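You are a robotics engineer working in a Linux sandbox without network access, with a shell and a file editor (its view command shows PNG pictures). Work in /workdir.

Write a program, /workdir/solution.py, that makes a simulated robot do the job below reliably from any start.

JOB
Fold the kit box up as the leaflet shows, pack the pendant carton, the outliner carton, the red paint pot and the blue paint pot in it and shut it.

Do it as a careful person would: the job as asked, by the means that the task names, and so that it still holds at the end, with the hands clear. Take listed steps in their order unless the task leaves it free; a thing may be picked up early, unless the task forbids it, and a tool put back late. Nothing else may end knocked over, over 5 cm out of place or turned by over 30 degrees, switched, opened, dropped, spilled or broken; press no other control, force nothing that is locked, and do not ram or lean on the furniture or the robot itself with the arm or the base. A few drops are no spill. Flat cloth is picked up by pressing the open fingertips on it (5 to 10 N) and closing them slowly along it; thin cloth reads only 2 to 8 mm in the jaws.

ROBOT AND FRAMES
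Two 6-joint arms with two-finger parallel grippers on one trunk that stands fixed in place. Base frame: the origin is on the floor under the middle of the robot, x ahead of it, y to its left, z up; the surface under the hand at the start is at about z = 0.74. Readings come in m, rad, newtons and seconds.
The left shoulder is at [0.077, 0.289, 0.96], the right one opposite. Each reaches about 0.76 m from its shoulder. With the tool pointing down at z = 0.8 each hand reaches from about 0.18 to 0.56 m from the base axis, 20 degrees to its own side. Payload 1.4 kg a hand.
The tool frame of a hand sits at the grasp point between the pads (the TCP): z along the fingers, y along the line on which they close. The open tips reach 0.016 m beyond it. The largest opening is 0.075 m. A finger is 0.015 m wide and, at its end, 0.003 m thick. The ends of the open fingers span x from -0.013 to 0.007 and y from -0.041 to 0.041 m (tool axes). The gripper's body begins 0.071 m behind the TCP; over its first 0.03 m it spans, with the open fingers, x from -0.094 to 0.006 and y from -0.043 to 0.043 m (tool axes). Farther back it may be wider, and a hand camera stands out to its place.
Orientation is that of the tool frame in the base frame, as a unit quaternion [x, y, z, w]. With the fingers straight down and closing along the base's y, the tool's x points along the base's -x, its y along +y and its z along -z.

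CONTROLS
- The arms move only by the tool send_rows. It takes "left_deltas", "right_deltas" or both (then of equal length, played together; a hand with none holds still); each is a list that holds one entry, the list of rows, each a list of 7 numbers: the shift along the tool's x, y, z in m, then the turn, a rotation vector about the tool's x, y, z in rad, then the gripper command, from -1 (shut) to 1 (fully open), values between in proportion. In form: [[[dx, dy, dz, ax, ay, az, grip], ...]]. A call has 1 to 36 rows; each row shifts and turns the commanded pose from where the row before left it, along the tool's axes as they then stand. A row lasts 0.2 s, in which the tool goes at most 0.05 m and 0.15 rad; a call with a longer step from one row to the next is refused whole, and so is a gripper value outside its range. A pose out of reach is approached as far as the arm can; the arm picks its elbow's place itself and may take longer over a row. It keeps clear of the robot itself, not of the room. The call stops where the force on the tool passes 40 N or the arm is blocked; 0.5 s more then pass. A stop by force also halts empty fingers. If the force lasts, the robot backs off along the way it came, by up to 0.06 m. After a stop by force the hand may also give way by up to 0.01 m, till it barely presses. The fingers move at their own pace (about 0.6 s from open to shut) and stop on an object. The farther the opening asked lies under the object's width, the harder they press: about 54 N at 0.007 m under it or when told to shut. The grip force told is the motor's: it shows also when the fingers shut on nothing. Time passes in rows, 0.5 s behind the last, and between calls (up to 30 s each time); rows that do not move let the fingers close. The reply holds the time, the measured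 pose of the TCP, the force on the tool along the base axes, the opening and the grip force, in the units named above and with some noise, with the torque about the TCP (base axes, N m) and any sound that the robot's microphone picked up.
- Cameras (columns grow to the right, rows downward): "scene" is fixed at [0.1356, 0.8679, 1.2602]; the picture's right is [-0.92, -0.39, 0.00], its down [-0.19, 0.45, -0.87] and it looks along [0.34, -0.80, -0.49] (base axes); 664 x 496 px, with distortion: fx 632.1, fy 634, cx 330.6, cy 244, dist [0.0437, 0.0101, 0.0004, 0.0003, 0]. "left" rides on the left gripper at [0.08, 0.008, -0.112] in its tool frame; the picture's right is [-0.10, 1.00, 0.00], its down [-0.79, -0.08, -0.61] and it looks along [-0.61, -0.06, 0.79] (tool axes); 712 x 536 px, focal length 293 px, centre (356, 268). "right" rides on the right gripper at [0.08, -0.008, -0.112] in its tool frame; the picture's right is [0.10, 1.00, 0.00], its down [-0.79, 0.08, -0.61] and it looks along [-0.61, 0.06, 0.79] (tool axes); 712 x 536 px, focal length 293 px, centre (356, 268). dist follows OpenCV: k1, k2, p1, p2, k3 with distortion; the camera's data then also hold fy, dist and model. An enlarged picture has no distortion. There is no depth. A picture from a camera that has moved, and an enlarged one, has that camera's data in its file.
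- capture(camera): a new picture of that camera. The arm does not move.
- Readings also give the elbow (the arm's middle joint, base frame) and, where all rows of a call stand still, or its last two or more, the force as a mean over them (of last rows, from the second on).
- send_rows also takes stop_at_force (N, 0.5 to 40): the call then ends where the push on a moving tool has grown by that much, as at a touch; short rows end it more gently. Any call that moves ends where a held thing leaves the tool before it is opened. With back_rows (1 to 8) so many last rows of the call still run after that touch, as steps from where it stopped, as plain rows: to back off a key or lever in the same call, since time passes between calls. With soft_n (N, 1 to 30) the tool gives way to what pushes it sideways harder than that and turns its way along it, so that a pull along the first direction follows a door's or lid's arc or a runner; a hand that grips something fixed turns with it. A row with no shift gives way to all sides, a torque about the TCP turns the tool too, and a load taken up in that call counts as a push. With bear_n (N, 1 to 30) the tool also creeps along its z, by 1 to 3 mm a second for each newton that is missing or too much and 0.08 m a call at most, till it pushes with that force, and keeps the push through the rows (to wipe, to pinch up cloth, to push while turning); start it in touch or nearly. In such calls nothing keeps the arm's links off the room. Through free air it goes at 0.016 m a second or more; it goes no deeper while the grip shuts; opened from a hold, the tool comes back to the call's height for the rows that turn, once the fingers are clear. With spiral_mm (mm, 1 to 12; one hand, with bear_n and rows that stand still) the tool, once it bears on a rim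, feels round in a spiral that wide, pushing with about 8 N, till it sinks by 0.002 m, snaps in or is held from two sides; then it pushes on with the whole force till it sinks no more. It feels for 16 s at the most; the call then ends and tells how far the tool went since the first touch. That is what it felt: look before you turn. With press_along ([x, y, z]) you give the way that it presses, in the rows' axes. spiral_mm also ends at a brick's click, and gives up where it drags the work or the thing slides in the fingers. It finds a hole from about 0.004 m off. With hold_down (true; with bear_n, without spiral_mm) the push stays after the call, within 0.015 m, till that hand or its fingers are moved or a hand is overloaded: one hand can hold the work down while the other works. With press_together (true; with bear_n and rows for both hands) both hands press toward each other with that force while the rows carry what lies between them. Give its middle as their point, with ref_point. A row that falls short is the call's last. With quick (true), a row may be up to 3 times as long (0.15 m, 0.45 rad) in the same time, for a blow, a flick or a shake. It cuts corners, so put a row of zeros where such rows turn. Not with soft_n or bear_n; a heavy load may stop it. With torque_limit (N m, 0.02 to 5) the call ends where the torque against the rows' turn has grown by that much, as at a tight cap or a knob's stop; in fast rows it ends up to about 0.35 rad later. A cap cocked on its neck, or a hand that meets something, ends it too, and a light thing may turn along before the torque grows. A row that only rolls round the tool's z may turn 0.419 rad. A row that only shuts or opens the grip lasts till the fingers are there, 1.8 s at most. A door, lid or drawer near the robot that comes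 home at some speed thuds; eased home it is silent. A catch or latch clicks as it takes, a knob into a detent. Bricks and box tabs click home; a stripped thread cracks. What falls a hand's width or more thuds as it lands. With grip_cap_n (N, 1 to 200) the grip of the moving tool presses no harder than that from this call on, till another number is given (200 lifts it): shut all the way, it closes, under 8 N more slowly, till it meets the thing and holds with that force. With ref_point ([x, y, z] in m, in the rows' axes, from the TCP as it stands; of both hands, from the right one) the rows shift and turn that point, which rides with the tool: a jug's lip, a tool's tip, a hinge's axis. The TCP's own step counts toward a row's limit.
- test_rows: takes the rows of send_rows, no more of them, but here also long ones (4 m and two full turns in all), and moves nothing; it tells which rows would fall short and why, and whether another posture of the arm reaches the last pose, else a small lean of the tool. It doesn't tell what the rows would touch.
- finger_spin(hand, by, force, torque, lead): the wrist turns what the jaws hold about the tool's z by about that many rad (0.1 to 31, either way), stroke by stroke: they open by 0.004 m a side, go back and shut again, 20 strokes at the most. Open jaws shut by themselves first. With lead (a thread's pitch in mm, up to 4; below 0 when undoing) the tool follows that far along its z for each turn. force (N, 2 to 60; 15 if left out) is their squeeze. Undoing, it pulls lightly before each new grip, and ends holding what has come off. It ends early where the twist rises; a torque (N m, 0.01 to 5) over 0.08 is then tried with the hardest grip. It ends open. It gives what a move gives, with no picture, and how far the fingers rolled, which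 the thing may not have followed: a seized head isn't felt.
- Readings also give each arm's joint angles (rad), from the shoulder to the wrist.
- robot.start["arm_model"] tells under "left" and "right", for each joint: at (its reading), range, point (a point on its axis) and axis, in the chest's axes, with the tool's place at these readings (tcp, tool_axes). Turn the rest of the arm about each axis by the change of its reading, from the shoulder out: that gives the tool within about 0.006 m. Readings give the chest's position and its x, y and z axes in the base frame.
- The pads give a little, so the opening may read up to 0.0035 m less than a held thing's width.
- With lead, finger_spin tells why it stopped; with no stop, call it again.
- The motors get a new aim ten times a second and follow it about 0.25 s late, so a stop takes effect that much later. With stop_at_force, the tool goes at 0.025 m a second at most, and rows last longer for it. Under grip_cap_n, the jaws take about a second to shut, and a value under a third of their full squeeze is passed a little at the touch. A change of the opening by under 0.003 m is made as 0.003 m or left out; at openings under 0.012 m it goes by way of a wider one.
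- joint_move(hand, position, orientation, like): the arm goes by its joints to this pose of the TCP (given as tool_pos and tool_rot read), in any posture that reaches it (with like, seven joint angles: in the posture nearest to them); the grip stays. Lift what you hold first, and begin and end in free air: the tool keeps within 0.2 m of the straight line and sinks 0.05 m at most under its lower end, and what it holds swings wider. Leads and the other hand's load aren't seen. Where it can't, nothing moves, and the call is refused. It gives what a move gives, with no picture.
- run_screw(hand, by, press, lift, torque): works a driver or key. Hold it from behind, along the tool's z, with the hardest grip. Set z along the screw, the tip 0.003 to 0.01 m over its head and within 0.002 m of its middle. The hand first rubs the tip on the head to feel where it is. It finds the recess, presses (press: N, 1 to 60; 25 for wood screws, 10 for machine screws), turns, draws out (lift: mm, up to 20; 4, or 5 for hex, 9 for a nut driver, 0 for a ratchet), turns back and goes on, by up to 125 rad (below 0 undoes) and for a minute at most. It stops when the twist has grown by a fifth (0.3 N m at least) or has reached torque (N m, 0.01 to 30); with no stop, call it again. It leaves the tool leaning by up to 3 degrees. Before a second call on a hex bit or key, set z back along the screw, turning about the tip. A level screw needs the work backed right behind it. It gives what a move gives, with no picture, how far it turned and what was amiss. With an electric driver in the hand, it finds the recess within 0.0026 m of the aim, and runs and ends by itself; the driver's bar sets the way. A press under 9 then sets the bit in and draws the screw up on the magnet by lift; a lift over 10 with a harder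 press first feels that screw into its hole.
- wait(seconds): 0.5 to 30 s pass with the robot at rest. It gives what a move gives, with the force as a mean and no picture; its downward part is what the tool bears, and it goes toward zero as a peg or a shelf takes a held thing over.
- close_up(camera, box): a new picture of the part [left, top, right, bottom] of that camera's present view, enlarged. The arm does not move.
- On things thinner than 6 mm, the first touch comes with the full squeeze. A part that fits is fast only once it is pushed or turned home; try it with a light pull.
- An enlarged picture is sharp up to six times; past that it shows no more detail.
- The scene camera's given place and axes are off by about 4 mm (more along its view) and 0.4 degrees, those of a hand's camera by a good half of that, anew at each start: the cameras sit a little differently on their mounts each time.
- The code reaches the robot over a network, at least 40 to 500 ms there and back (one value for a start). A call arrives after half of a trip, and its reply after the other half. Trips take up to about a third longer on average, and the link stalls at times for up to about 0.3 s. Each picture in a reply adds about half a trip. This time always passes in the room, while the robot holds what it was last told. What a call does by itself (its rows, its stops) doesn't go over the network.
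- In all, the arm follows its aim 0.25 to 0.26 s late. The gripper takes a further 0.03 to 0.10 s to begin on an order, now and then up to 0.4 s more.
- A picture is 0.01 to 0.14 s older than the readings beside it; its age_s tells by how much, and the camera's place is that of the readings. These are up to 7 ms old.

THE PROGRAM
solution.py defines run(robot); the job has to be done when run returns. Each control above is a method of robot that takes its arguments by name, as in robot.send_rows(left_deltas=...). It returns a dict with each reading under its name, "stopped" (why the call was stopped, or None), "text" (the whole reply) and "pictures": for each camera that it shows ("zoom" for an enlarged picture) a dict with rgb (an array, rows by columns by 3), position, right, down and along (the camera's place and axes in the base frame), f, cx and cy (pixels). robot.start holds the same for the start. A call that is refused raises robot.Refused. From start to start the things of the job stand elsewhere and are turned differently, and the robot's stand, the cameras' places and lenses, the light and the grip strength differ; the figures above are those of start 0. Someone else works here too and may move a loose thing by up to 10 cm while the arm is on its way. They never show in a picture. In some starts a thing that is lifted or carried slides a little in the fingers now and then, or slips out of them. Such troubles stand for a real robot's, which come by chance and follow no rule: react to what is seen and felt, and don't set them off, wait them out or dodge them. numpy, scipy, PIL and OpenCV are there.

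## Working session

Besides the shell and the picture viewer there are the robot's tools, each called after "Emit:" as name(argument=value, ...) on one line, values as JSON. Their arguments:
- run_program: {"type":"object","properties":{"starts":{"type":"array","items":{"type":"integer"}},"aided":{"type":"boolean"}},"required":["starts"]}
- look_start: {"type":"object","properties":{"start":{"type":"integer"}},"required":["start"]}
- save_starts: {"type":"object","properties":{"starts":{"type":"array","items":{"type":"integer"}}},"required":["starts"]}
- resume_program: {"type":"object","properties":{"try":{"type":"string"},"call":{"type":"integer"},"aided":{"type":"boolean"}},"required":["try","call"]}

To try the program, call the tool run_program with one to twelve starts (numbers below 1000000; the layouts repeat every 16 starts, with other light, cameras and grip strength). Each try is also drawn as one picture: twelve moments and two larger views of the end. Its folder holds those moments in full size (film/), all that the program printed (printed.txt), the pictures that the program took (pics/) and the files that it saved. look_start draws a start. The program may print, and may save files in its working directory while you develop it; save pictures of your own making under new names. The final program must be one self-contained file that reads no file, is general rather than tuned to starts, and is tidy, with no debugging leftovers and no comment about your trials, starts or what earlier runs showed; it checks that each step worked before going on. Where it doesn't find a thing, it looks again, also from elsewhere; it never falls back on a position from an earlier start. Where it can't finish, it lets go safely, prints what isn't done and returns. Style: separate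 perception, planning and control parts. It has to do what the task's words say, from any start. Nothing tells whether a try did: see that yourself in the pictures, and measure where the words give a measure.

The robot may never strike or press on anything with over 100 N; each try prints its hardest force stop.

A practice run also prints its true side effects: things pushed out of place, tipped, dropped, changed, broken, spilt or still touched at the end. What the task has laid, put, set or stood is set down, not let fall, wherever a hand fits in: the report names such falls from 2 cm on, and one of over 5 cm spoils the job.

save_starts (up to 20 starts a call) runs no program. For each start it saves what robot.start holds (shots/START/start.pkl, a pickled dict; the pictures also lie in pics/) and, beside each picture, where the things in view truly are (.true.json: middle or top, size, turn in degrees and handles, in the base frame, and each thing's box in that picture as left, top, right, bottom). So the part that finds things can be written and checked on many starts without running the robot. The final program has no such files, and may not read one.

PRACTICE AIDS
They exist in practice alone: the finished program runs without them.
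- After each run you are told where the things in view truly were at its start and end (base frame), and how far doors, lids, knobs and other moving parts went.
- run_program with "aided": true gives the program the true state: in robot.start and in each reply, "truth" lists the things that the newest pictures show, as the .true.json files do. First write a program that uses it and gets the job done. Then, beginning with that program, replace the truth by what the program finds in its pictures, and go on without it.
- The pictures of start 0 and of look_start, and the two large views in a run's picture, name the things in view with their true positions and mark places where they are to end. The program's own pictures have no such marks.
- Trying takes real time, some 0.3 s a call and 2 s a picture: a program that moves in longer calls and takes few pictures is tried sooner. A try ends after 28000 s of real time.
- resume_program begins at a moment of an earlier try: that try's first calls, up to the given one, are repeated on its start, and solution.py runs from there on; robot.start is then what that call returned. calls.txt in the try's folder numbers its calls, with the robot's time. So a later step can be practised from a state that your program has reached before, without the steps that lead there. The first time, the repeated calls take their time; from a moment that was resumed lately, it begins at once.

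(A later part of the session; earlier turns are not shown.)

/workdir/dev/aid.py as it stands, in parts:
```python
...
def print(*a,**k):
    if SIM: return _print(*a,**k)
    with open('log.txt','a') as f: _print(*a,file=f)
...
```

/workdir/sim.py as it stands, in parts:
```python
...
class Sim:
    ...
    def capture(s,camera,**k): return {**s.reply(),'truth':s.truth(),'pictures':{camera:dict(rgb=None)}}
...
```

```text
truly, at the start (base frame, m): kit box middle [0.458, 0.154, 0.741], turned 0.0 degrees; pendant carton middle [0.467, -0.142, 0.75], turned -23.0 degrees; kit box inside top [0.458, 0.156, 0.743], turned 0.0 degrees; outliner carton middle [0.403, -0.282, 0.75], turned -3.0 degrees; red paint pot middle [0.269, 0.054, 0.752], turned 173.0 degrees; blue paint pot middle [0.321, -0.14, 0.752], turned -171.0 degrees; kit box left side middle [0.355, 0.154, 0.741], turned to -0.0 degrees (shut 90.0, open 0.0); kit box left front ear middle [0.355, 0.047, 0.741], turned to -0.0 degrees (shut 90.0, open 0.0); kit box front wall middle [0.458, 0.046, 0.741], turned to -0.0 degrees (shut 90.0, open 0.0); kit box left back ear middle [0.355, 0.262, 0.741], turned to 0.0 degrees (shut 90.0, open 0.0); kit box wall top middle [0.458, 0.016, 0.741], turned to -0.0 degrees (shut 90.0, open 0.0); kit box inner wall middle [0.458, -0.013, 0.741], turned to -0.0 degrees (shut 90.0, open 0.0); kit box back wall middle [0.458, 0.262, 0.741], turned to -0.0 degrees (shut 90.0, open 0.0); kit box right front ear middle [0.561, 0.047, 0.741], turned to -0.0 degrees (shut 90.0, open 0.0); kit box right side middle [0.561, 0.154, 0.741], turned to -0.0 degrees (shut 90.0, open 0.0); kit box left lid wing middle [0.366, 0.369, 0.741], turned to 0.0 degrees (shut 90.0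, open 0.0)
truly, at the end (base frame, m): kit box middle [0.37, 0.014, 0.741], turned -1.0 degrees; kit box left back ear middle [0.324, 0.093, 0.768], turned to 89.5 degrees (shut 90.0, open 0.0); kit box back wall middle [0.372, 0.096, 0.768], turned to 87.8 degrees (shut 90.0, open 0.0); kit box wall top middle [0.368, -0.065, 0.794], turned to 91.1 degrees (shut 90.0, open 0.0); kit box front wall middle [0.368, -0.068, 0.768], turned to 89.5 degrees (shut 90.0, open 0.0); kit box inner wall middle [0.368, -0.061, 0.768], turned to 88.2 degrees (shut 90.0, open 0.0); kit box lid middle [0.37, 0.021, 0.791], turned to 94.7 degrees (shut 90.0, open 0.0); kit box left lid wing middle [0.3, 0.02, 0.771], turned to 95.4 degrees (shut 90.0, open 0.0); kit box left side middle [0.293, 0.016, 0.768], turned to 89.7 degrees (shut 90.0, open 0.0); kit box right side middle [0.446, 0.012, 0.768], turned to 89.7 degrees (shut 90.0, open 0.0)
truly, parts that move: kit box left side turns from 90 (shut) to 0 (open) degrees: -0 at the start, -0 to 135.7 on the way, 89.7 at the end; kit box left front ear turns from 90 (shut) to 0 (open) degrees: -0 at the start, -2.5 to 157.5 on the way, 89.6 at the end; kit box front wall turns from 90 (shut) to 0 (open) degrees: -0 at the start, -0.4 to 91 on the way, 89.5 at the end; kit box left back ear turns from 90 (shut) to 0 (open) degrees: 0 at the start, -2.5 to 149.6 on the way, 89.5 at the end; kit box wall top turns from 90 (shut) to 0 (open) degrees: -0 at the start, -1.4 to 93.7 on the way, 91.1 at the end; kit box inner wall turns from 90 (shut) to 0 (open) degrees: -0 at the start, -0.1 to 121.6 on the way, 88.2 at the end; kit box back wall turns from 90 (shut) to 0 (open) degrees: -0 at the start, -1.5 to 90.5 on the way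, 87.8 at the end; kit box right front ear turns from 90 (shut) to 0 (open) degrees: -0 at the start, -2 to 150.8 on the way, 89.6 at the end
Trying again: the right arm did not get through: row 5 (row 5: the arm would meet the robot's body; short by 0.007 m and 0.07 rad)
Trying again: the left arm did not get through: stopped in row 6 (left hand): the arm was blocked (hand on something outside); the commanded pose is now the measured one
Trying again: the left arm did not get through: stopped in row 4 (left hand): the force on the tool passed its limit at 40 N (the readings are from after the stop); the commanded pose is now the measured one
The box is folded, packed and shut.

start 104: the program ran to its end; ended at 2960 s after 1155 calls; force stops 2, the hardest at 40 N; side effects: none; picture: runs/084_start104/film.png
truly, at the start (base frame, m): kit box middle [0.436, 0.082, 0.741], turned 164.0 degrees; pendant carton middle [0.544, -0.275, 0.75], turned 136.0 degrees; kit box inside top [0.436, 0.08, 0.743], turned 164.0 degrees; outliner carton middle [0.332, -0.347, 0.75], turned 82.0 degrees; red paint pot middle [0.407, -0.347, 0.752], turned -13.0 degrees; blue paint pot middle [0.471, -0.435, 0.752], turned -120.0 degrees; kit box right back ear middle [0.308, 0.007, 0.741], turned to 0.0 degrees (shut 90.0, open 0.0); kit box lid flap middle [0.351, -0.216, 0.741], turned to 0.0 degrees (shut 90.0, open 0.0); kit box right lid wing middle [0.288, -0.099, 0.741], turned to 0.0 degrees (shut 90.0, open 0.0); kit box right side middle [0.337, 0.11, 0.741], turned to -0.0 degrees (shut 90.0, open 0.0); kit box back wall middle [0.407, -0.022, 0.741], turned to -0.0 degrees (shut 90.0, open 0.0); kit box lid middle [0.378, -0.121, 0.741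], turned to 0.0 degrees (shut 90.0, open 0.0); kit box left lid wing middle [0.466, -0.15, 0.741], turned to 0.0 degrees (shut 90.0, open 0.0); kit box left back ear middle [0.506, -0.05, 0.741], turned to 0.0 degrees (shut 90.0, open 0.0); kit box right front ear middle [0.367, 0.214, 0.741], turned to -0.0 degrees (shut 90.0, open 0.0); kit box left side middle [0.536, 0.053, 0.741], turned to -0.0 degrees (shut 90.0, open 0.0)
truly, at the end (base frame, m): kit box middle [0.375, -0.014, 0.741], turned -180.0 degrees; kit box right back ear middle [0.328, -0.093, 0.768], turned to 89.5 degrees (shut 90.0, open 0.0); kit box back wall middle [0.376, -0.097, 0.768], turned to 87.8 degrees (shut 90.0, open 0.0); kit box wall top middle [0.374, 0.064, 0.795], turned to 87.7 degrees (shut 90.0, open 0.0); kit box right front ear middle [0.327, 0.064, 0.768], turned to 89.6 degrees (shut 90.0, open 0.0); kit box front wall middle [0.374, 0.067, 0.768], turned to 89.5 degrees (shut 90.0, open 0.0); kit box inner wall middle [0.374, 0.06, 0.769], turned to 91.6 degrees (shut 90.0, open 0.0); kit box lid flap middle [0.374, 0.056, 0.767], turned to 85.3 degrees (shut 90.0, open 0.0); kit box lid middle [0.375, -0.021, 0.791], turned to 94.5 degrees (shut 90.0, open 0.0); kit box right lid wing middle [0.306, -0.019, 0.771], turned to 97.7 degrees (shut 90.0, open 0.0); kit box right side middle [0.298, -0.015, 0.768], turned to 89.7 degrees (shut 90.0, open 0.0); kit box left side middle [0.452, -0.014, 0.768], turned to 89.7 degrees (shut 90.0, open 0.0)
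truly, parts that move: kit box right back ear turns from 90 (shut) to 0 (open) degrees: 0 at the start, -9.1 to 154.6 on the way, 89.5 at the end; kit box lid flap turns from 90 (shut) to 0 (open) degrees: 0 at the start, 0 to 121.2 on the way, 85.3 at the end; kit box right lid wing turns from 90 (shut) to 0 (open) degrees: 0 at the start, 0 to 163.4 on the way, 97.7 at the end; kit box right side turns from 90 (shut) to 0 (open) degrees: -0 at the start, -0 to 139.3 on the way, 89.7 at the end; kit box back wall turns from 90 (shut) to 0 (open) degrees: -0 at the start, -1.7 to 90.5 on the way, 87.8 at the end; kit box lid turns from 90 (shut) to 0 (open) degrees: 0 at the start, -0.4 to 94.7 on the way, 94.5 at the end; kit box left lid wing turns from 90 (shut) to 0 (open) degrees: 0 at the start, 0 to 158.4 on the way, 94.6 at the end; kit box left back ear turns from 90 (shut) to 0 (open) degrees: 0 at the start, -4.6 to 146.1 on the way, 89.5 at the end
Trying again: the left arm did not get through: stopped in row 2 (left hand): the force on the tool passed its limit at 40 N (the readings are from after the stop); the commanded pose is now the measured one
Trying again: the left arm did not get through: stopped in row 4 (left hand): the force on the tool passed its limit at 40 N (the readings are from after the stop); the commanded pose is now the measured one
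Trying again: the right arm did not get through: row 21 (row 21: the arm would meet the other arm; short by 0.018 m and 0.035 rad)
The box is folded, packed and shut.

start 105: the program ran to its end; ended at 2478 s after 1024 calls; force stops 1, the hardest at 40 N; side effects: none; picture: runs/084_start105/film.png
truly, at the start (base frame, m): kit box middle [0.352, 0.036, 0.741], turned 2.0 degrees; pendant carton middle [0.513, -0.124, 0.75], turned -108.0 degrees; kit box inside top [0.352, 0.038, 0.743], turned 2.0 degrees; outliner carton middle [0.46, -0.248, 0.75], turned 120.0 degrees; red paint pot middle [0.482, -0.34, 0.752], turned 46.0 degrees; blue paint pot middle [0.301, -0.224, 0.752], turned -71.0 degrees; kit box left side middle [0.249, 0.033, 0.741], turned to -0.0 degrees (shut 90.0, open 0.0); kit box left back ear middle [0.246, 0.14, 0.741], turned to 0.0 degrees (shut 90.0, open 0.0); kit box inner wall middle [0.357, -0.132, 0.741], turned to -0.0 degrees (shut 90.0, open 0.0); kit box back wall middle [0.348, 0.144, 0.741], turned to -0.0 degrees (shut 90.0, open 0.0); kit box wall top middle [0.356, -0.102, 0.741], turned to -0.0 degrees (shut 90.0, open 0.0); kit box left front ear middle [0.252, -0.075, 0.741], turned to -0.0 degrees (shut 90.0, open 0.0); kit box front wall middle [0.355, -0.072, 0.741], turned to -0.0 degrees (shut 90.0, open 0.0); kit box right side middle [0.455, 0.039, 0.741], turned to -0.0 degrees (shut 90.0, open 0.0); kit box left lid wing middle [0.253, 0.248, 0.741], turned to 0.0 degrees (shut 90.0, open 0.0); kit box right back ear middle [0.451, 0.147, 0.741], turned to 0.0 degrees (shut 90.0, open 0.0)
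truly, at the end (base frame, m): kit box middle [0.372, 0.019, 0.741], turned 0.0 degrees; kit box left back ear middle [0.325, 0.098, 0.768], turned to 89.5 degrees (shut 90.0, open 0.0); kit box back wall middle [0.373, 0.101, 0.768], turned to 87.8 degrees (shut 90.0, open 0.0); kit box wall top middle [0.371, -0.06, 0.795], turned to 87.7 degrees (shut 90.0, open 0.0); kit box front wall middle [0.371, -0.063, 0.768], turned to 89.5 degrees (shut 90.0, open 0.0); kit box inner wall middle [0.371, -0.056, 0.769], turned to 91.5 degrees (shut 90.0, open 0.0); kit box lid middle [0.372, 0.026, 0.791], turned to 94.7 degrees (shut 90.0, open 0.0); kit box left lid wing middle [0.303, 0.024, 0.771], turned to 97.4 degrees (shut 90.0, open 0.0); kit box left side middle [0.295, 0.019, 0.768], turned to 89.7 degrees (shut 90.0, open 0.0); kit box right side middle [0.449, 0.018, 0.768], turned to 89.7 degrees (shut 90.0, open 0.0)
truly, parts that move: kit box left side turns from 90 (shut) to 0 (open) degrees: -0 at the start, -0 to 143.6 on the way, 89.7 at the end; kit box left back ear turns from 90 (shut) to 0 (open) degrees: 0 at the start, -20.6 to 154.3 on the way, 89.5 at the end; kit box inner wall turns from 90 (shut) to 0 (open) degrees: -0 at the start, -0.1 to 124.6 on the way, 91.5 at the end; kit box back wall turns from 90 (shut) to 0 (open) degrees: -0 at the start, -1.3 to 90.5 on the way, 87.8 at the end; kit box wall top turns from 90 (shut) to 0 (open) degrees: -0 at the start, -0.1 to 90.1 on the way, 87.7 at the end; kit box left front ear turns from 90 (shut) to 0 (open) degrees: -0 at the start, -20.7 to 147.9 on the way, 89.6 at the end; kit box front wall turns from 90 (shut) to 0 (open) degrees: -0 at the start, -0.3 to 90.7 on the way, 89.5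 at the end; kit box right side turns from 90 (shut) to 0 (open) degrees: -0 at the start, -0 to 137.7 on the way, 89.7 at the end
Trying again: the right arm did not get through: stopped in row 3 (right hand): the force on the tool passed its limit at 40 N (the readings are from after the stop); the commanded pose is now the measured one
The box is folded, packed and shut.
```

```bash
cd /workdir && cat t/inbox.py; python3 t/inbox.py 084; ls runs/084_start94/film
```

```text
import sys,glob,cv2,numpy as np,json
out=[]
for d in sorted(glob.glob(f'/workdir/runs/{sys.argv[1]}_*')):
    P=sorted(glob.glob(d+'/pics/*.png'),key=lambda p:int(p.split('/')[-1].split('_')[0]))[-22:];best=(-1,None)
    for k,p in enumerate(P):
        im=cv2.imread(p).astype(float);b,g,r=im[...,0],im[...,1],im[...,2]
        M=[((b-r)/(b+10)>.5),((r-np.maximum(g,b))/(r+10)>.5),((g-np.maximum(r,b))/(g+30)>.2)]
        if min(m.sum() for m in M)<60: continue
        C=np.array([np.median(np.argwhere(m),0) for m in M]);s=min(m.sum() for m in M)*(np.ptp(C,axis=0).max()<170)*(1+k/10)
        if s>best[0]: best=(s,p,C.mean(0))
    if best[1] is None: out.append(np.zeros((300,300,3),np.uint8));continue
    im=cv2.getRectSubPix(cv2.imread(best[1]),(300,300),(float(best[2][1]),float(best[2][0])));cv2.putText(im,d.split('start')[-1],(4,20),0,.7,(0,255,255),2);out.append(im)
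while len(out)%6: out.append(out[0]*0)
cv2.imwrite('/tmp/m.png',np.vstack([np.hstack(out[i:i+6]) for i in range(0,len(out),6)]))
00_0s.png
01_51s.png
02_110s.png
03_209s.png
04_354s.png
05_576s.png
06_831s.png
07_1088s.png
08_1350s.png
09_1662s.png
10_2061s.png
11_2438s.png
```

View /tmp/m.png

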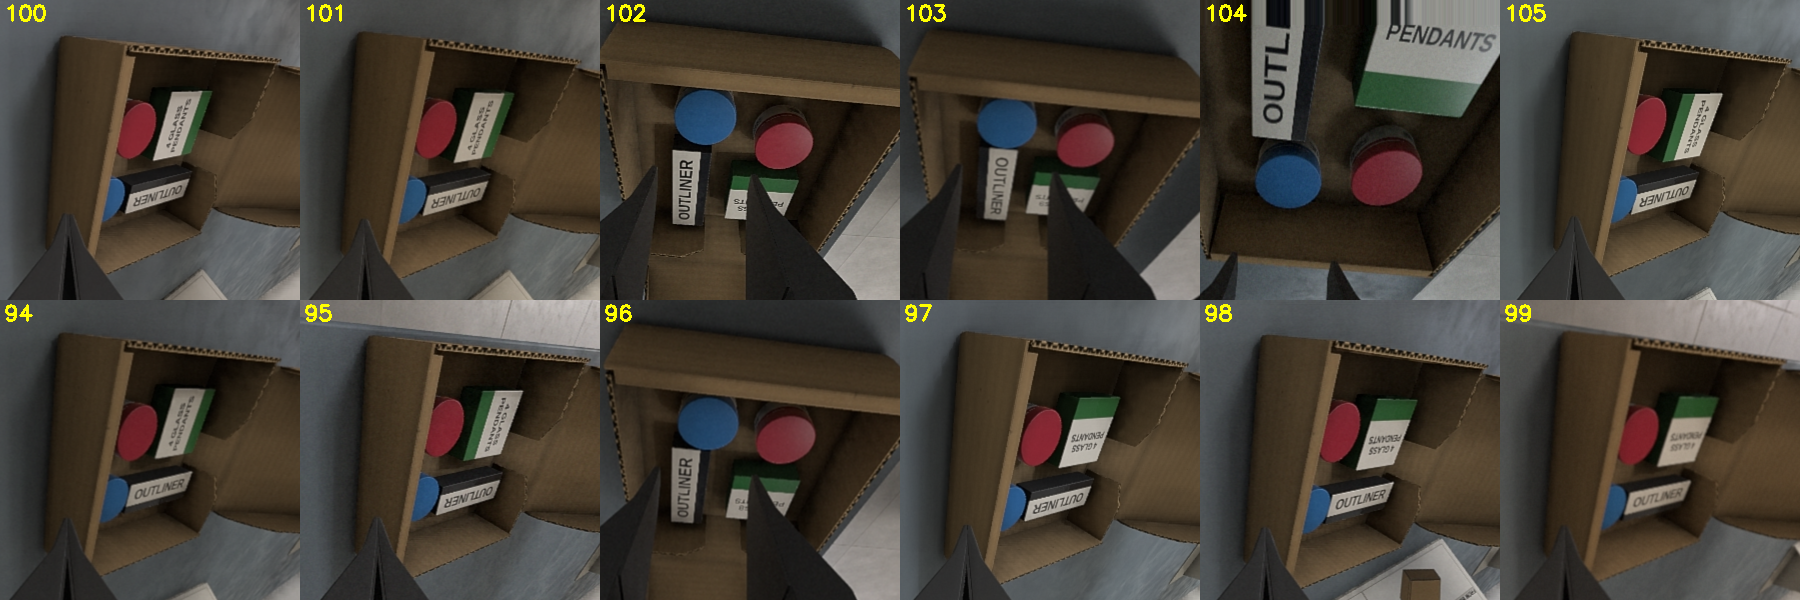

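```bash
cd /workdir && cat > t/ends.py <<'E'
import sys,glob,cv2,numpy as np
out=[]
for d in sorted(sum((glob.glob(f'/workdir/runs/{a}_*') for a in sys.argv[1:]),[]),key=lambda d:int(d.split('start')[-1])):
    im=cv2.imread(sorted(glob.glob(d+'/film/*.png'))[-1]);im=cv2.resize(im,(440,int(440*im.shape[0]/im.shape[1])),interpolation=cv2.INTER_AREA);cv2.putText(im,d.split('start')[-1],(4,20),0,.7,(0,255,255),2);out.append(im)
while len(out)%4: out.append(out[0]*0)
cv2.imwrite('/tmp/m.png',np.vstack([np.hstack(out[i:i+4]) for i in range(0,len(out),4)]))
E
python3 t/ends.py 084; grep -n -i "blocked\|stopped" runs/084_start103/calls.txt | head
```

```text
(no output)
```

View /tmp/m.png

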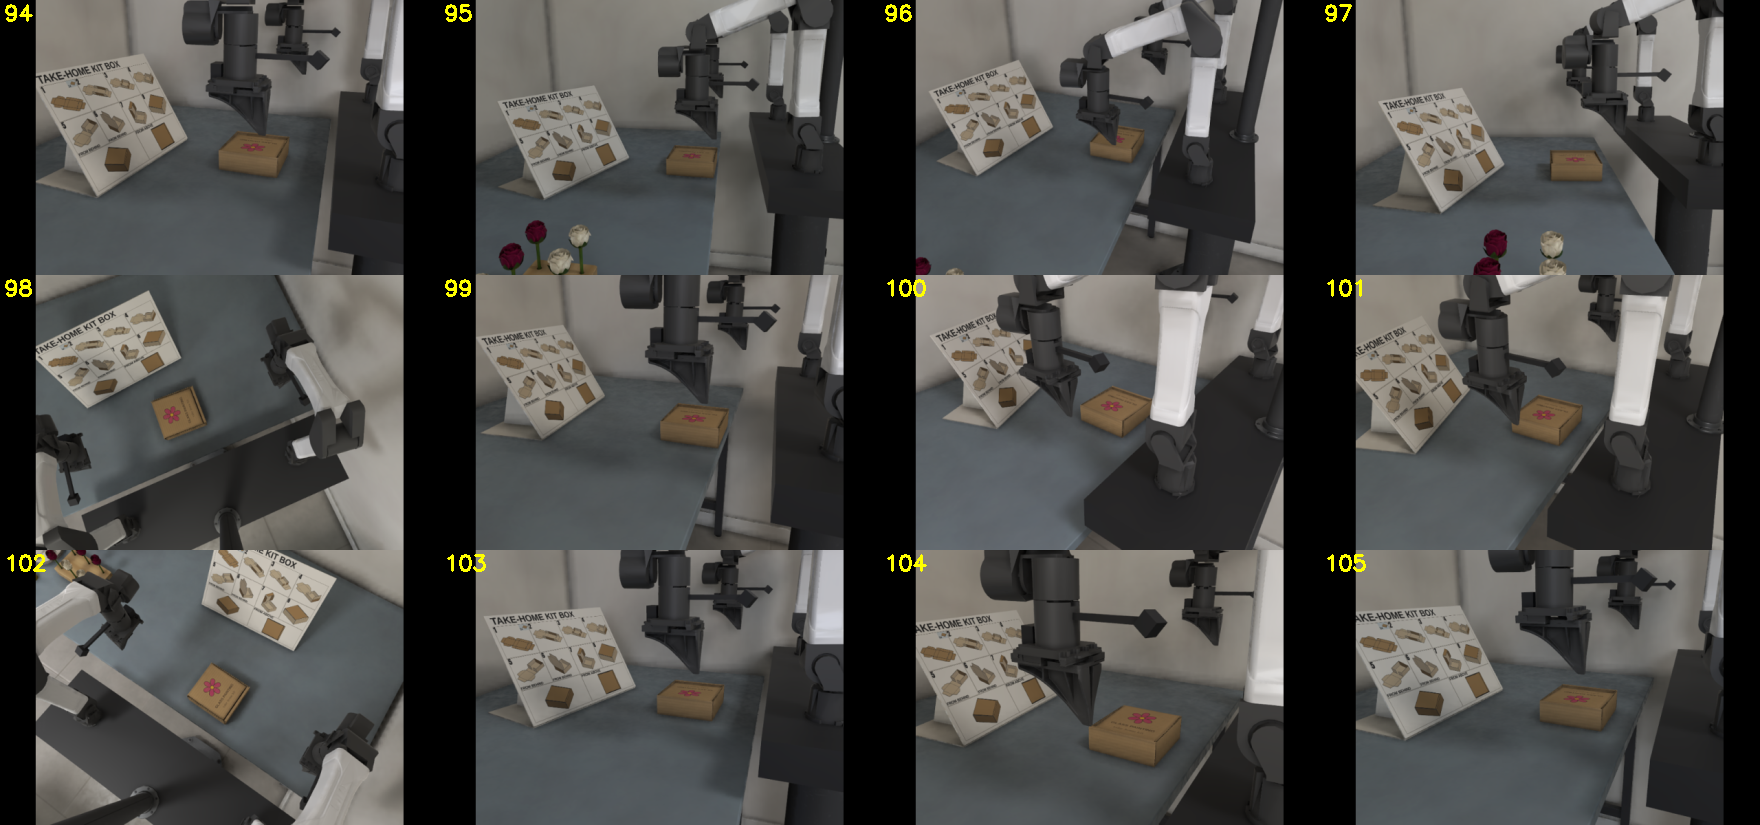

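```bash
cd /workdir; grep -n "joint_move" runs/084_start103/calls.txt | cut -d: -f2 | tr '\n' ';'; echo; awk 'NF>4' runs/084_start103/calls.txt | head; ls runs/084_start103/pics | grep png | sort -n | tr '\n' ' ' | sed 's/.png//g;s/_right/R/g;s/_left/L/g'
```

```text
475 1176.9 s joint_move;577 1414.6 s joint_move;599 1449.2 s joint_move;601 1456.0 s joint_move;660 1610.8 s joint_move;
000L 000R 000_scene 003R 006R 008R 013L 015L 018L 020L 025R 027R 030R 032R 035R 037R 040R 044L 046L 049L 052L 075L 092L 111L 126L 128L 132R 136L 156L 159L 162R 176R 179R 198R 200R 221R 225L 231L 234L 236L 261L 276L 293L 308L 310L 312L 314L 335L 337L 340R 360R 377R 391R 405R 407R 409R 411R 419L 437L 440R 443R 450L 469L 471L 473L 479R 505L 508R 513L 518R 529L 531R 533L 541R 568L 570L 572L 578R 597R 599R 603L 611R 634L 658R 660R 662R 664R 667R 669R 672L 693L 695L 698L 700L 719L 721L 724R 730R 733L 736L 757L 773L 775L 777L 779L 782L 785R 788L 807L 809L 812R 814R 816R 822R 824L 827L 848L 862L 864L 866L 868L 872R 876L 894L 896R 899L 902R 905L 925L 938L 940L 942L 944L 946L 948L 965L 968L 970L 973R 975R 982L 999L 1001R 1004R 1011R 1013L 1016R 1024R 1036R 1038R 1046R 1058R 1060R 1068R 1078R 1080R 1089R 1098R 1100R 1103L 1116R 1121R 1141L 1143R 
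```

```bash
cd /workdir && sed -n 455,482p runs/084_start103/calls.txt | awk '{printf "%s:%s:%s ",$1,$2,substr($4,1,4)}'; echo; sed -n 568,606p runs/084_start103/calls.txt | awk '{printf "%s:%s:%s ",$1,$2,substr($4,1,4)}'; echo;  sed -n 645,664p runs/084_start103/calls.txt | awk '{printf "%s:%s:%s ",$1,$2,substr($4,1,4)}'; echo; grep -n capture runs/084_start103/calls.txt | awk -F: '{print $1}' | paste -d= - <(ls runs/084_start103/pics | grep png | grep -v ^000 | sort -n | sed 's/_.*//') | sed -n 66,100p | tr '\n' ' '
```

```text
455:1114.3:capt 456:1120.0:send 457:1127.8:send 458:1128.0:capt 459:1143.9:send 460:1144.7:send 461:1150.6:send 462:1150.8:capt 463:1152.2:send 464:1153.9:send 465:1156.2:send 466:1161.8:send 467:1162.0:capt 468:1164.0:send 469:1165.7:send 470:1166.6:send 471:1169.5:send 472:1171.7:send 473:1173.4:send 474:1175.7:send 475:1176.9:join 476:1182.7:send 477:1185.4:send 478:1185.6:capt 479:1189.3:send 480:1189.5:capt 481:1202.0:send 482:1202.1:capt 
568:1392.0:send 569:1393.2:send 570:1395.9:send 571:1398.6:send 572:1401.4:send 573:1402.7:send 574:1404.8:send 575:1408.2:send 576:1413.7:send 577:1414.6:join 578:1416.0:send 579:1416.2:capt 580:1417.6:send 581:1419.3:send 582:1420.6:send 583:1422.2:send 584:1423.5:send 585:1425.6:send 586:1426.8:send 587:1428.9:send 588:1430.0:send 589:1432.0:send 590:1433.2:send 591:1434.5:send 592:1436.5:send 593:1438.0:send 594:1439.8:send 595:1441.5:send 596:1443.7:send 597:1445.4:send 598:1447.7:send 599:1449.2:join 600:1455.1:send 601:1456.0:join 602:1458.7:send 603:1458.9:capt 604:1466.8:send 605:1466.9:capt 606:1474.2:send 
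645:1579.7:send 646:1581.4:send 647:1583.5:send 648:1584.5:send 649:1585.6:send 650:1586.7:send 651:1587.7:send 652:1588.8:send 653:1589.9:send 654:1590.9:send 655:1603.0:send 656:1604.5:send 657:1605.8:send 658:1607.4:send 659:1609.7:send 660:1610.8:join 661:1613.7:send 662:1613.9:capt 663:1619.0:send 664:1619.1:capt 
462=513 467=518 478=529 480=531 482=533 489=541 515=568 517=570 519=572 525=578 543=597 545=599 549=603 557=611 579=634 603=658 605=660 607=662 609=664 611=667 613=669 616=672 637=693 639=695 641=698 643=700 662=719 664=721 667=724 673=730 675=733 678=736 699=757 714=773 716=775 
```

```bash
cd /workdir && cat > solution.py <<'E'
def run(robot):
    print(robot.start["text"][:1500])
    robot.capture(camera="left")
    robot.capture(camera="right")
E
```

```text
(no output)
```

Emit:
resume_program(try="084_start103", call=594)

```text
start 103: the program ran to its end; ended at 1440 s after 2 calls; force stops 0; side effects: kit box roll is still touched; picture: runs/085_start103/film.png
truly, at the start (base frame, m): kit box middle [0.458, 0.154, 0.741], turned 0.0 degrees; pendant carton middle [0.467, -0.142, 0.75], turned -23.0 degrees; kit box inside top [0.458, 0.156, 0.743], turned 0.0 degrees; outliner carton middle [0.403, -0.282, 0.75], turned -3.0 degrees; red paint pot middle [0.269, 0.054, 0.752], turned 173.0 degrees; blue paint pot middle [0.321, -0.14, 0.752], turned -171.0 degrees; kit box left side middle [0.355, 0.154, 0.741], turned to -0.0 degrees (shut 90.0, open 0.0); kit box left front ear middle [0.355, 0.047, 0.741], turned to -0.0 degrees (shut 90.0, open 0.0); kit box front wall middle [0.458, 0.046, 0.741], turned to -0.0 degrees (shut 90.0, open 0.0); kit box left back ear middle [0.355, 0.262, 0.741], turned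 to 0.0 degrees (shut 90.0, open 0.0); kit box wall top middle [0.458, 0.016, 0.741], turned to -0.0 degrees (shut 90.0, open 0.0); kit box inner wall middle [0.458, -0.013, 0.741], turned to -0.0 degrees (shut 90.0, open 0.0); kit box back wall middle [0.458, 0.262, 0.741], turned to -0.0 degrees (shut 90.0, open 0.0); kit box right front ear middle [0.561, 0.047, 0.741], turned to -0.0 degrees (shut 90.0, open 0.0); kit box right side middle [0.561, 0.154, 0.741], turned to -0.0 degrees (shut 90.0, open 0.0); kit box left lid wing middle [0.366, 0.369, 0.741], turned to 0.0 degrees (shut 90.0, open 0.0)
truly, at the end (base frame, m): kit box middle [0.366, 0.037, 0.742], turned 12.0 degrees; pendant carton middle [0.293, -0.281, 0.75], turned -21.0 degrees; kit box inside top [0.366, 0.038, 0.743], turned 12.0 degrees; outliner carton middle [0.403, -0.282, 0.75], turned -3.0 degrees; blue paint pot middle [0.506, -0.266, 0.752], turned -170.0 degrees; kit box left front ear middle [0.337, -0.05, 0.768], turned to 89.6 degrees (shut 90.0, open 0.0); kit box right front ear middle [0.429, -0.03, 0.768], turned to 89.6 degrees (shut 90.0, open 0.0); kit box front wall middle [0.384, -0.043, 0.768], turned to 89.5 degrees (shut 90.0, open 0.0); kit box inner wall middle [0.382, -0.037, 0.768], turned to 86.6 degrees (shut 90.0, open 0.0); kit box wall top middle [0.383, -0.04, 0.794], turned to 93.5 degrees (shut 90.0, open 0.0); kit box left side middle [0.291, 0.02, 0.768], turned to 89.7 degrees (shut 90.0, open 0.0); kit box right side middle [0.441, 0.053, 0.768], turned to 89.7 degrees (shut 90.0, open 0.0); kit box left back ear middle [0.303, 0.103, 0.768], turned to 89.0 degrees (shut 90.0, open 0.0); kit box right back ear middle [0.395, 0.125, 0.768], turned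 to 86.2 degrees (shut 90.0, open 0.0); kit box back wall middle [0.343, 0.142, 0.742], turned to -0.1 degrees (shut 90.0, open 0.0); kit box lid middle [0.321, 0.243, 0.742], turned to 0.0 degrees (shut 90.0, open 0.0)
truly, parts that move: kit box left side turns from 90 (shut) to 0 (open) degrees: -0 at the start, -0 to 135.7 on the way, 89.7 at the end; kit box left front ear turns from 90 (shut) to 0 (open) degrees: -0 at the start, -2.5 to 157.5 on the way, 89.6 at the end; kit box front wall turns from 90 (shut) to 0 (open) degrees: -0 at the start, -0.4 to 91 on the way, 89.5 at the end; kit box left back ear turns from 90 (shut) to 0 (open) degrees: 0 at the start, -2.5 to 149.6 on the way, 89 at the end; kit box wall top turns from 90 (shut) to 0 (open) degrees: -0 at the start, -1.4 to 93.7 on the way, 93.5 at the end; kit box inner wall turns from 90 (shut) to 0 (open) degrees: -0 at the start, -0.1 to 121.6 on the way, 86.6 at the end; kit box back wall turns from 90 (shut) to 0 (open) degrees: -0 at the start, -1.5 to 2.3 on the way, -0.1 at the end; kit box right front ear turns from 90 (shut) to 0 (open) degrees: -0 at the start, -2 to 150.8 on the way, 89.6 at the end
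time_s: 1439.8
left_tool_pos: [0.4383, -0.0179, 0.814]
left_tool_rot: [-0.55, 0.83, 0.014, -0.09]
left_contact_force: [2.8, -0.6, 4.4]
left_wrist_torque: [0.07, -0.07, 0.03]
left_opening: 0.0
left_gripper_force: 31.1
left_joint angles: [0.56, 1.105, 0.0, 0.84, 1.297, 1.417, 1.723]
left_elbow: [0.277, 0.1639, 1.0789]
right_tool_pos: [0.3295, -0.0308, 0.7829]
right_tool_rot: [-0.082, 0.966, 0.066, 0.234]
right_contact_force: [0.3, -0.3, 0.6]
right_wrist_torque: [0.0, -0.05, -0.01]
right_opening: 0.0201
right_gripper_force: 0.1
right_joint angles: [0.812, 0.445, 0.0, 2.171, 0.077, 1.777, 0.595]
right_elbow: [0.1521, -0.203, 1.1981]
left joints allow a turn about the tool's z of: [0.524, -0.175]
chest position: [-0.0003, -0.0001, 0.96]
chest axes: [[1.0, 0.0, 0.0001], [0.0, 1.0, 0.0], [-0.0001, 0.0, 1.0]]
stops so far: 1
stopped in row 6 (left hand): the arm was blocked (hand on something outside); the commanded pose is now the measured one
```

```bash
cd /workdir && ./fin.sh && cmp solution.py bak/084/solution.py && echo identical; grep -n "open(\|import \|print(" solution.py
```

```text
2969 lines; longest 120 over 130: 0 over 120: 0
identical
6:import itertools
7:import re
8:from contextlib import suppress
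9:from dataclasses import dataclass, field, replace
10:from functools import cached_property, partial
12:import cv2
13:import numpy as np
14:from scipy.spatial.transform import Rotation
2824:        print("Trying again:", trouble)
2960:        print("The box is folded, packed and shut.")
2962:        print(f"Stopped: {trouble}. Not done: {', '.join(left)}.")
2968:        print(f"The hands could not be parked: {trouble}.")
```

Emit:
run_program(starts=[106,107,108,109])

```text
start 106: the program ran to its end; ended at 2861 s after 1126 calls; force stops 0; side effects: none; picture: runs/086_start106/film.png
truly, at the start (base frame, m): kit box middle [0.324, 0.196, 0.741], turned 79.0 degrees; pendant carton middle [0.501, 0.017, 0.75], turned -64.0 degrees; kit box inside top [0.322, 0.197, 0.743], turned 79.0 degrees; outliner carton middle [0.375, -0.013, 0.75], turned -2.0 degrees; red paint pot middle [0.557, 0.269, 0.752], turned -132.0 degrees; blue paint pot middle [0.252, 0.017, 0.752], turned 84.0 degrees; kit box right side middle [0.344, 0.297, 0.741], turned to -0.0 degrees (shut 90.0, open 0.0); kit box right back ear middle [0.238, 0.318, 0.741], turned to 0.0 degrees (shut 90.0, open 0.0); kit box back wall middle [0.218, 0.217, 0.741], turned to -0.0 degrees (shut 90.0, open 0.0); kit box left side middle [0.304, 0.095, 0.741], turned to -0.0 degrees (shut 90.0, open 0.0); kit box left back ear middle [0.198, 0.116, 0.741], turned to 0.0 degrees (shut 90.0, open 0.0); kit box right front ear middle [0.449, 0.276, 0.741], turned to -0.0 degrees (shut 90.0, open 0.0); kit box left front ear middle [0.409, 0.074, 0.741], turned to -0.0 degrees (shut 90.0, open 0.0); kit box front wall middle [0.43, 0.175, 0.741], turned to -0.0 degrees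 (shut 90.0, open 0.0); kit box right lid wing middle [0.131, 0.329, 0.741], turned to 0.0 degrees (shut 90.0, open 0.0); kit box lid middle [0.117, 0.237, 0.741], turned to -0.0 degrees (shut 90.0, open 0.0)
truly, at the end (base frame, m): kit box left back ear middle [0.321, 0.114, 0.768], turned to 89.6 degrees (shut 90.0, open 0.0); kit box back wall middle [0.368, 0.117, 0.768], turned to 87.8 degrees (shut 90.0, open 0.0); kit box wall top middle [0.366, -0.044, 0.795], turned to 89.7 degrees (shut 90.0, open 0.0); kit box front wall middle [0.366, -0.047, 0.768], turned to 89.5 degrees (shut 90.0, open 0.0); kit box inner wall middle [0.366, -0.04, 0.768], turned to 89.5 degrees (shut 90.0, open 0.0); kit box lid middle [0.367, 0.042, 0.791], turned to 94.7 degrees (shut 90.0, open 0.0); kit box left lid wing middle [0.297, 0.04, 0.771], turned to 94.8 degrees (shut 90.0, open 0.0); leaflet middle [0.512, 0.565, 0.873], turned -33.0 degrees; kit box left side middle [0.291, 0.036, 0.768], turned to 89.7 degrees (shut 90.0, open 0.0); kit box right side middle [0.444, 0.034, 0.768], turned to 89.7 degrees (shut 90.0, open 0.0)
truly, parts that move: kit box right side turns from 90 (shut) to 0 (open) degrees: -0 at the start, -0 to 138.1 on the way, 89.7 at the end; kit box right back ear turns from 90 (shut) to 0 (open) degrees: 0 at the start, -7.1 to 147.6 on the way, 89.5 at the end; kit box back wall turns from 90 (shut) to 0 (open) degrees: -0 at the start, -1.7 to 90.5 on the way, 87.8 at the end; kit box left side turns from 90 (shut) to 0 (open) degrees: -0 at the start, -0 to 142.5 on the way, 89.7 at the end; kit box left back ear turns from 90 (shut) to 0 (open) degrees: 0 at the start, -17.6 to 157.7 on the way, 89.6 at the end; kit box right front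 ear turns from 90 (shut) to 0 (open) degrees: -0 at the start, -7.1 to 147.4 on the way, 89.6 at the end; kit box left front ear turns from 90 (shut) to 0 (open) degrees: -0 at the start, -17.7 to 149.9 on the way, 89.6 at the end; kit box front wall turns from 90 (shut) to 0 (open) degrees: -0 at the start, -0.3 to 91.2 on the way, 89.5 at the end
Trying again: the right arm did not get through: row 2 (row 2: the arm would meet the robot's body; short by 0.004 m and 0.0 rad)
The box is folded, packed and shut.

start 107: the program ran to its end; ended at 2730 s after 1160 calls; force stops 2, the hardest at 40 N; side effects: none; picture: runs/086_start107/film.png
truly, at the start (base frame, m): kit box middle [0.45, 0.18, 0.741], turned 39.0 degrees; pendant carton middle [0.583, -0.075, 0.75], turned -94.0 degrees; kit box inside top [0.449, 0.181, 0.743], turned 39.0 degrees; outliner carton middle [0.337, 0.026, 0.75], turned 131.0 degrees; red paint pot middle [0.662, -0.046, 0.752], turned 57.0 degrees; blue paint pot middle [0.471, -0.167, 0.752], turned -46.0 degrees; kit box left side middle [0.369, 0.116, 0.741], turned to -0.0 degrees (shut 90.0, open 0.0); kit box left back ear middle [0.302, 0.2, 0.741], turned to 0.0 degrees (shut 90.0, open 0.0); kit box back wall middle [0.382, 0.265, 0.741], turned to -0.0 degrees (shut 90.0, open 0.0); kit box left front ear middle [0.436, 0.032, 0.741], turned to -0.0 degrees (shut 90.0, open 0.0); kit box left lid wing middle [0.243, 0.29, 0.741], turned to 0.0 degrees (shut 90.0, open 0.0); kit box front wall middle [0.517, 0.096, 0.741], turned to -0.0 degrees (shut 90.0, open 0.0); kit box lid middle [0.317, 0.345, 0.741], turned to 0.0 degrees (shut 90.0, open 0.0); kit box wall top middle [0.536,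 0.072, 0.741], turned to -0.0 degrees (shut 90.0, open 0.0); kit box right side middle [0.53, 0.245, 0.741], turned to -0.0 degrees (shut 90.0, open 0.0); kit box right back ear middle [0.463, 0.328, 0.741], turned to 0.0 degrees (shut 90.0, open 0.0)
truly, at the end (base frame, m): kit box middle [0.374, 0.012, 0.741], turned -2.0 degrees; kit box left back ear middle [0.329, 0.092, 0.768], turned to 89.5 degrees (shut 90.0, open 0.0); kit box back wall middle [0.377, 0.095, 0.768], turned to 87.8 degrees (shut 90.0, open 0.0); kit box wall top middle [0.371, -0.066, 0.795], turned to 88.2 degrees (shut 90.0, open 0.0); leaflet middle [0.586, 0.387, 0.873], turned -54.0 degrees; kit box front wall middle [0.371, -0.07, 0.768], turned to 89.5 degrees (shut 90.0, open 0.0); kit box inner wall middle [0.371, -0.062, 0.769], turned to 91.0 degrees (shut 90.0, open 0.0); kit box lid flap middle [0.371, -0.058, 0.766], turned to 85.1 degrees (shut 90.0, open 0.0); kit box left lid wing middle [0.303, 0.019, 0.771], turned to 94.3 degrees (shut 90.0, open 0.0); kit box lid middle [0.374, 0.019, 0.791], turned to 94.7 degrees (shut 90.0, open 0.0); kit box left side middle [0.297, 0.015, 0.768], turned to 89.7 degrees (shut 90.0, open 0.0); kit box right side middle [0.45, 0.009, 0.768], turned to 89.7 degrees (shut 90.0, open 0.0)
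truly, parts that move: kit box left side turns from 90 (shut) to 0 (open) degrees: -0 at the start, -0 to 137.6 on the way, 89.7 at the end; kit box left back ear turns from 90 (shut) to 0 (open) degrees: 0 at the start, -6 to 152.9 on the way, 89.5 at the end; kit box back wall turns from 90 (shut) to 0 (open) degrees: -0 at the start, -2.3 to 90.5 on the way, 87.8 at the end; kit box left front ear turns from 90 (shut) to 0 (open) degrees: -0 at the start, -6 to 158.6 on the way, 89.6 at the end; kit box left lid wing turns from 90 (shut) to 0 (open) degrees: 0 at the start, 0 to 158.3 on the way, 94.3 at the end; kit box front wall turns from 90 (shut) to 0 (open) degrees: -0 at the start, -0.3 to 92.1 on the way, 89.5 at the end; kit box lid turns from 90 (shut) to 0 (open) degrees: 0 at the start, -0.4 to 94.7 on the way, 94.7 at the end; kit box wall top turns from 90 (shut) to 0 (open) degrees: -0 at the start, -11 to 89.5 on the way, 88.2 at the end
Trying again: the right arm did not get through: stopped in row 2 (left hand): the force on the tool passed its limit at 40 N (the readings are from after the stop); the commanded pose is now the measured one
Trying again: the box is not to be seen as it should be
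Trying again: the left arm did not get through: stopped in row 2 (left hand): the force on the tool passed its limit at 40 N (the readings are from after the stop); the commanded pose is now the measured one
The box is folded, packed and shut.

start 108: the program ran to its end; ended at 2523 s after 995 calls; force stops 0; side effects: none; picture: runs/086_start108/film.png
truly, at the start (base frame, m): kit box middle [0.388, 0.133, 0.741], turned -33.0 degrees; pendant carton middle [0.377, -0.26, 0.75], turned 34.0 degrees; kit box inside top [0.389, 0.134, 0.743], turned -33.0 degrees; outliner carton middle [0.569, -0.236, 0.75], turned -131.0 degrees; red paint pot middle [0.358, -0.175, 0.752], turned -16.0 degrees; blue paint pot middle [0.285, -0.202, 0.752], turned -153.0 degrees; kit box left front ear middle [0.243, 0.099, 0.741], turned to -0.0 degrees (shut 90.0, open 0.0); kit box front wall middle [0.328, 0.042, 0.741], turned to -0.0 degrees (shut 90.0, open 0.0); kit box wall top middle [0.312, 0.017, 0.741], turned to -0.0 degrees (shut 90.0, open 0.0); kit box inner wall middle [0.296, -0.007, 0.741], turned to 0.0 degrees (shut 90.0, open 0.0); kit box left side middle [0.301, 0.189, 0.741], turned to -0.0 degrees (shut 90.0, open 0.0); kit box right front ear middle [0.415, -0.014, 0.741], turned to -0.0 degrees (shut 90.0, open 0.0); kit box right side middle [0.474, 0.076, 0.741], turned to -0.0 degrees (shut 90.0, open 0.0); kit box left back ear middle [0.36, 0.279, 0.741], turned to 0.0 degrees (shut 90.0, open 0.0); kit box back wall middle [0.447, 0.223, 0.741], turned to -0.0 degrees (shut 90.0, open 0.0); kit box right back ear middle [0.533, 0.167, 0.741], turned to 0.0 degrees (shut 90.0, open 0.0)
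truly, at the end (base frame, m): kit box left back ear middle [0.329, 0.096, 0.768], turned to 89.6 degrees (shut 90.0, open 0.0); kit box back wall middle [0.376, 0.1, 0.768], turned to 87.8 degrees (shut 90.0, open 0.0); kit box wall top middle [0.374, -0.061, 0.794], turned to 91.8 degrees (shut 90.0, open 0.0); kit box front wall middle [0.374, -0.065, 0.768], turned to 89.5 degrees (shut 90.0, open 0.0); kit box inner wall middle [0.374, -0.058, 0.768], turned to 87.5 degrees (shut 90.0, open 0.0); kit box lid middle [0.375, 0.024, 0.791], turned to 94.6 degrees (shut 90.0, open 0.0); kit box left lid wing middle [0.305, 0.023, 0.771], turned to 94.5 degrees (shut 90.0, open 0.0); kit box left side middle [0.298, 0.018, 0.768], turned to 89.7 degrees (shut 90.0, open 0.0); kit box right side middle [0.452, 0.016, 0.768], turned to 89.7 degrees (shut 90.0, open 0.0)
truly, parts that move: kit box left front ear turns from 90 (shut) to 0 (open) degrees: -0 at the start, -5.9 to 158.4 on the way, 89.6 at the end; kit box front wall turns from 90 (shut) to 0 (open) degrees: -0 at the start, -0.2 to 92.2 on the way, 89.5 at the end; kit box wall top turns from 90 (shut) to 0 (open) degrees: -0 at the start, -0.1 to 93.8 on the way, 91.8 at the end; kit box inner wall turns from 90 (shut) to 0 (open) degrees: 0 at the start, 0 to 123.9 on the way, 87.5 at the end; kit box left side turns from 90 (shut) to 0 (open) degrees: -0 at the start, -0 to 137.5 on the way, 89.7 at the end; kit box right front ear turns from 90 (shut) to 0 (open) degrees: -0 at the start, -8.9 to 144.9 on the way, 89.6 at the end; kit box right side turns from 90 (shut) to 0 (open) degrees: -0 at the start, -0 to 138.9 on the way, 89.7 at the end; kit box left back ear turns from 90 (shut) to 0 (open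) degrees: 0 at the start, -5.9 to 159.7 on the way, 89.6 at the end
Trying again: the red paint pot is not where it should be
Trying again: the left arm did not get through: stopped in row 4 (left hand): the arm was blocked (hand on something outside); the commanded pose is now the measured one
The box is folded, packed and shut.

start 109: the program ran to its end; ended at 3085 s after 1152 calls; force stops 2, the hardest at 40 N; side effects: none; picture: runs/086_start109/film.png
truly, at the start (base frame, m): kit box middle [0.481, -0.054, 0.741], turned 10.0 degrees; pendant carton middle [0.617, -0.298, 0.75], turned -176.0 degrees; kit box inside top [0.481, -0.053, 0.743], turned 10.0 degrees; outliner carton middle [0.444, -0.366, 0.75], turned 154.0 degrees; red paint pot middle [0.59, -0.379, 0.752], turned -123.0 degrees; blue paint pot middle [0.356, -0.256, 0.752], turned -105.0 degrees; kit box left back ear middle [0.361, 0.033, 0.741], turned to 0.0 degrees (shut 90.0, open 0.0); kit box left side middle [0.38, -0.072, 0.741], turned to -0.0 degrees (shut 90.0, open 0.0); kit box left lid wing middle [0.353, 0.141, 0.741], turned to 0.0 degrees (shut 90.0, open 0.0); kit box left front ear middle [0.399, -0.178, 0.741], turned to -0.0 degrees (shut 90.0, open 0.0); kit box back wall middle [0.462, 0.052, 0.741], turned to -0.0 degrees (shut 90.0, open 0.0); kit box inner wall middle [0.511, -0.219, 0.741], turned to -0.0 degrees (shut 90.0, open 0.0); kit box wall top middle [0.506, -0.19, 0.741], turned to -0.0 degrees (shut 90.0, open 0.0); kit box lid middle [0.444, 0.154, 0.741], turned to 0.0 degrees (shut 90.0, open 0.0); kit box front wall middle [0.501, -0.161, 0.741], turned to -0.0 degrees (shut 90.0, open 0.0); kit box right back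 ear middle [0.564, 0.07, 0.741], turned to 0.0 degrees (shut 90.0, open 0.0)
truly, at the end (base frame, m): kit box middle [0.367, 0.021, 0.741], turned -1.0 degrees; kit box left back ear middle [0.32, 0.1, 0.768], turned to 89.6 degrees (shut 90.0, open 0.0); kit box back wall middle [0.368, 0.104, 0.768], turned to 87.8 degrees (shut 90.0, open 0.0); kit box wall top middle [0.366, -0.057, 0.795], turned to 87.3 degrees (shut 90.0, open 0.0); kit box front wall middle [0.366, -0.061, 0.768], turned to 89.5 degrees (shut 90.0, open 0.0); kit box inner wall middle [0.366, -0.054, 0.769], turned to 91.9 degrees (shut 90.0, open 0.0); kit box lid flap middle [0.366, -0.049, 0.766], turned to 85.1 degrees (shut 90.0, open 0.0); kit box lid middle [0.367, 0.028, 0.791], turned to 94.7 degrees (shut 90.0, open 0.0); kit box left lid wing middle [0.296, 0.026, 0.771], turned to 93.3 degrees (shut 90.0, open 0.0); kit box left side middle [0.29, 0.022, 0.768], turned to 89.7 degrees (shut 90.0, open 0.0); kit box right side middle [0.443, 0.02, 0.768], turned to 89.7 degrees (shut 90.0, open 0.0); red rosebud middle [0.581, 0.64, 0.806], turned -90.0 degrees
truly, parts that move: kit box left back ear turns from 90 (shut) to 0 (open) degrees: 0 at the start, -4.2 to 154.9 on the way, 89.6 at the end; kit box left side turns from 90 (shut) to 0 (open) degrees: -0 at the start, -0 to 135.8 on the way, 89.7 at the end; kit box left lid wing turns from 90 (shut) to 0 (open) degrees: 0 at the start, 0 to 156.2 on the way, 93.3 at the end; kit box left front ear turns from 90 (shut) to 0 (open) degrees: -0 at the start, -4.1 to 143.9 on the way, 89.6 at the end; kit box back wall turns from 90 (shut) to 0 (open) degrees: -0 at the start, -1.4 to 90.5 on the way, 87.8 at the end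; kit box inner wall turns from 90 (shut) to 0 (open) degrees: -0 at the start, -0 to 123.6 on the way, 91.9 at the end; kit box wall top turns from 90 (shut) to 0 (open) degrees: -0 at the start, -3.3 to 89.9 on the way, 87.3 at the end; kit box lid turns from 90 (shut) to 0 (open) degrees: 0 at the start, -0.7 to 94.7 on the way, 94.7 at the end
Trying again: the right arm did not get through: stopped in row 3 (right hand): the force on the tool passed its limit at 40 N (the readings are from after the stop); the commanded pose is now the measured one
Trying again: the right arm did not get through: stopped in row 3 (right hand): the force on the tool passed its limit at 40 N (the readings are from after the stop); the commanded pose is now the measured one
Trying again: the right arm did not get through: row 2 (row 2: the arm would meet the other arm; short by 0.01 m and 0.0 rad)
Trying again: the right arm did not get through: row 1 (row 1: the arm would meet the robot's body; short by 0.008 m and 0.07 rad)
The box is folded, packed and shut.
```

```bash
cd /workdir && cmp solution.py bak/084/solution.py && echo same && wc -l solution.py && python3 t/inbox.py 086 && cp /tmp/m.png /tmp/inbox086.png && python3 t/ends.py 086 && cp /tmp/m.png /tmp/ends086.png && ls runs | tail -8
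```

```text
same
2968 solution.py
084_start97
084_start98
084_start99
085_start103
086_start106
086_start107
086_start108
086_start109
```

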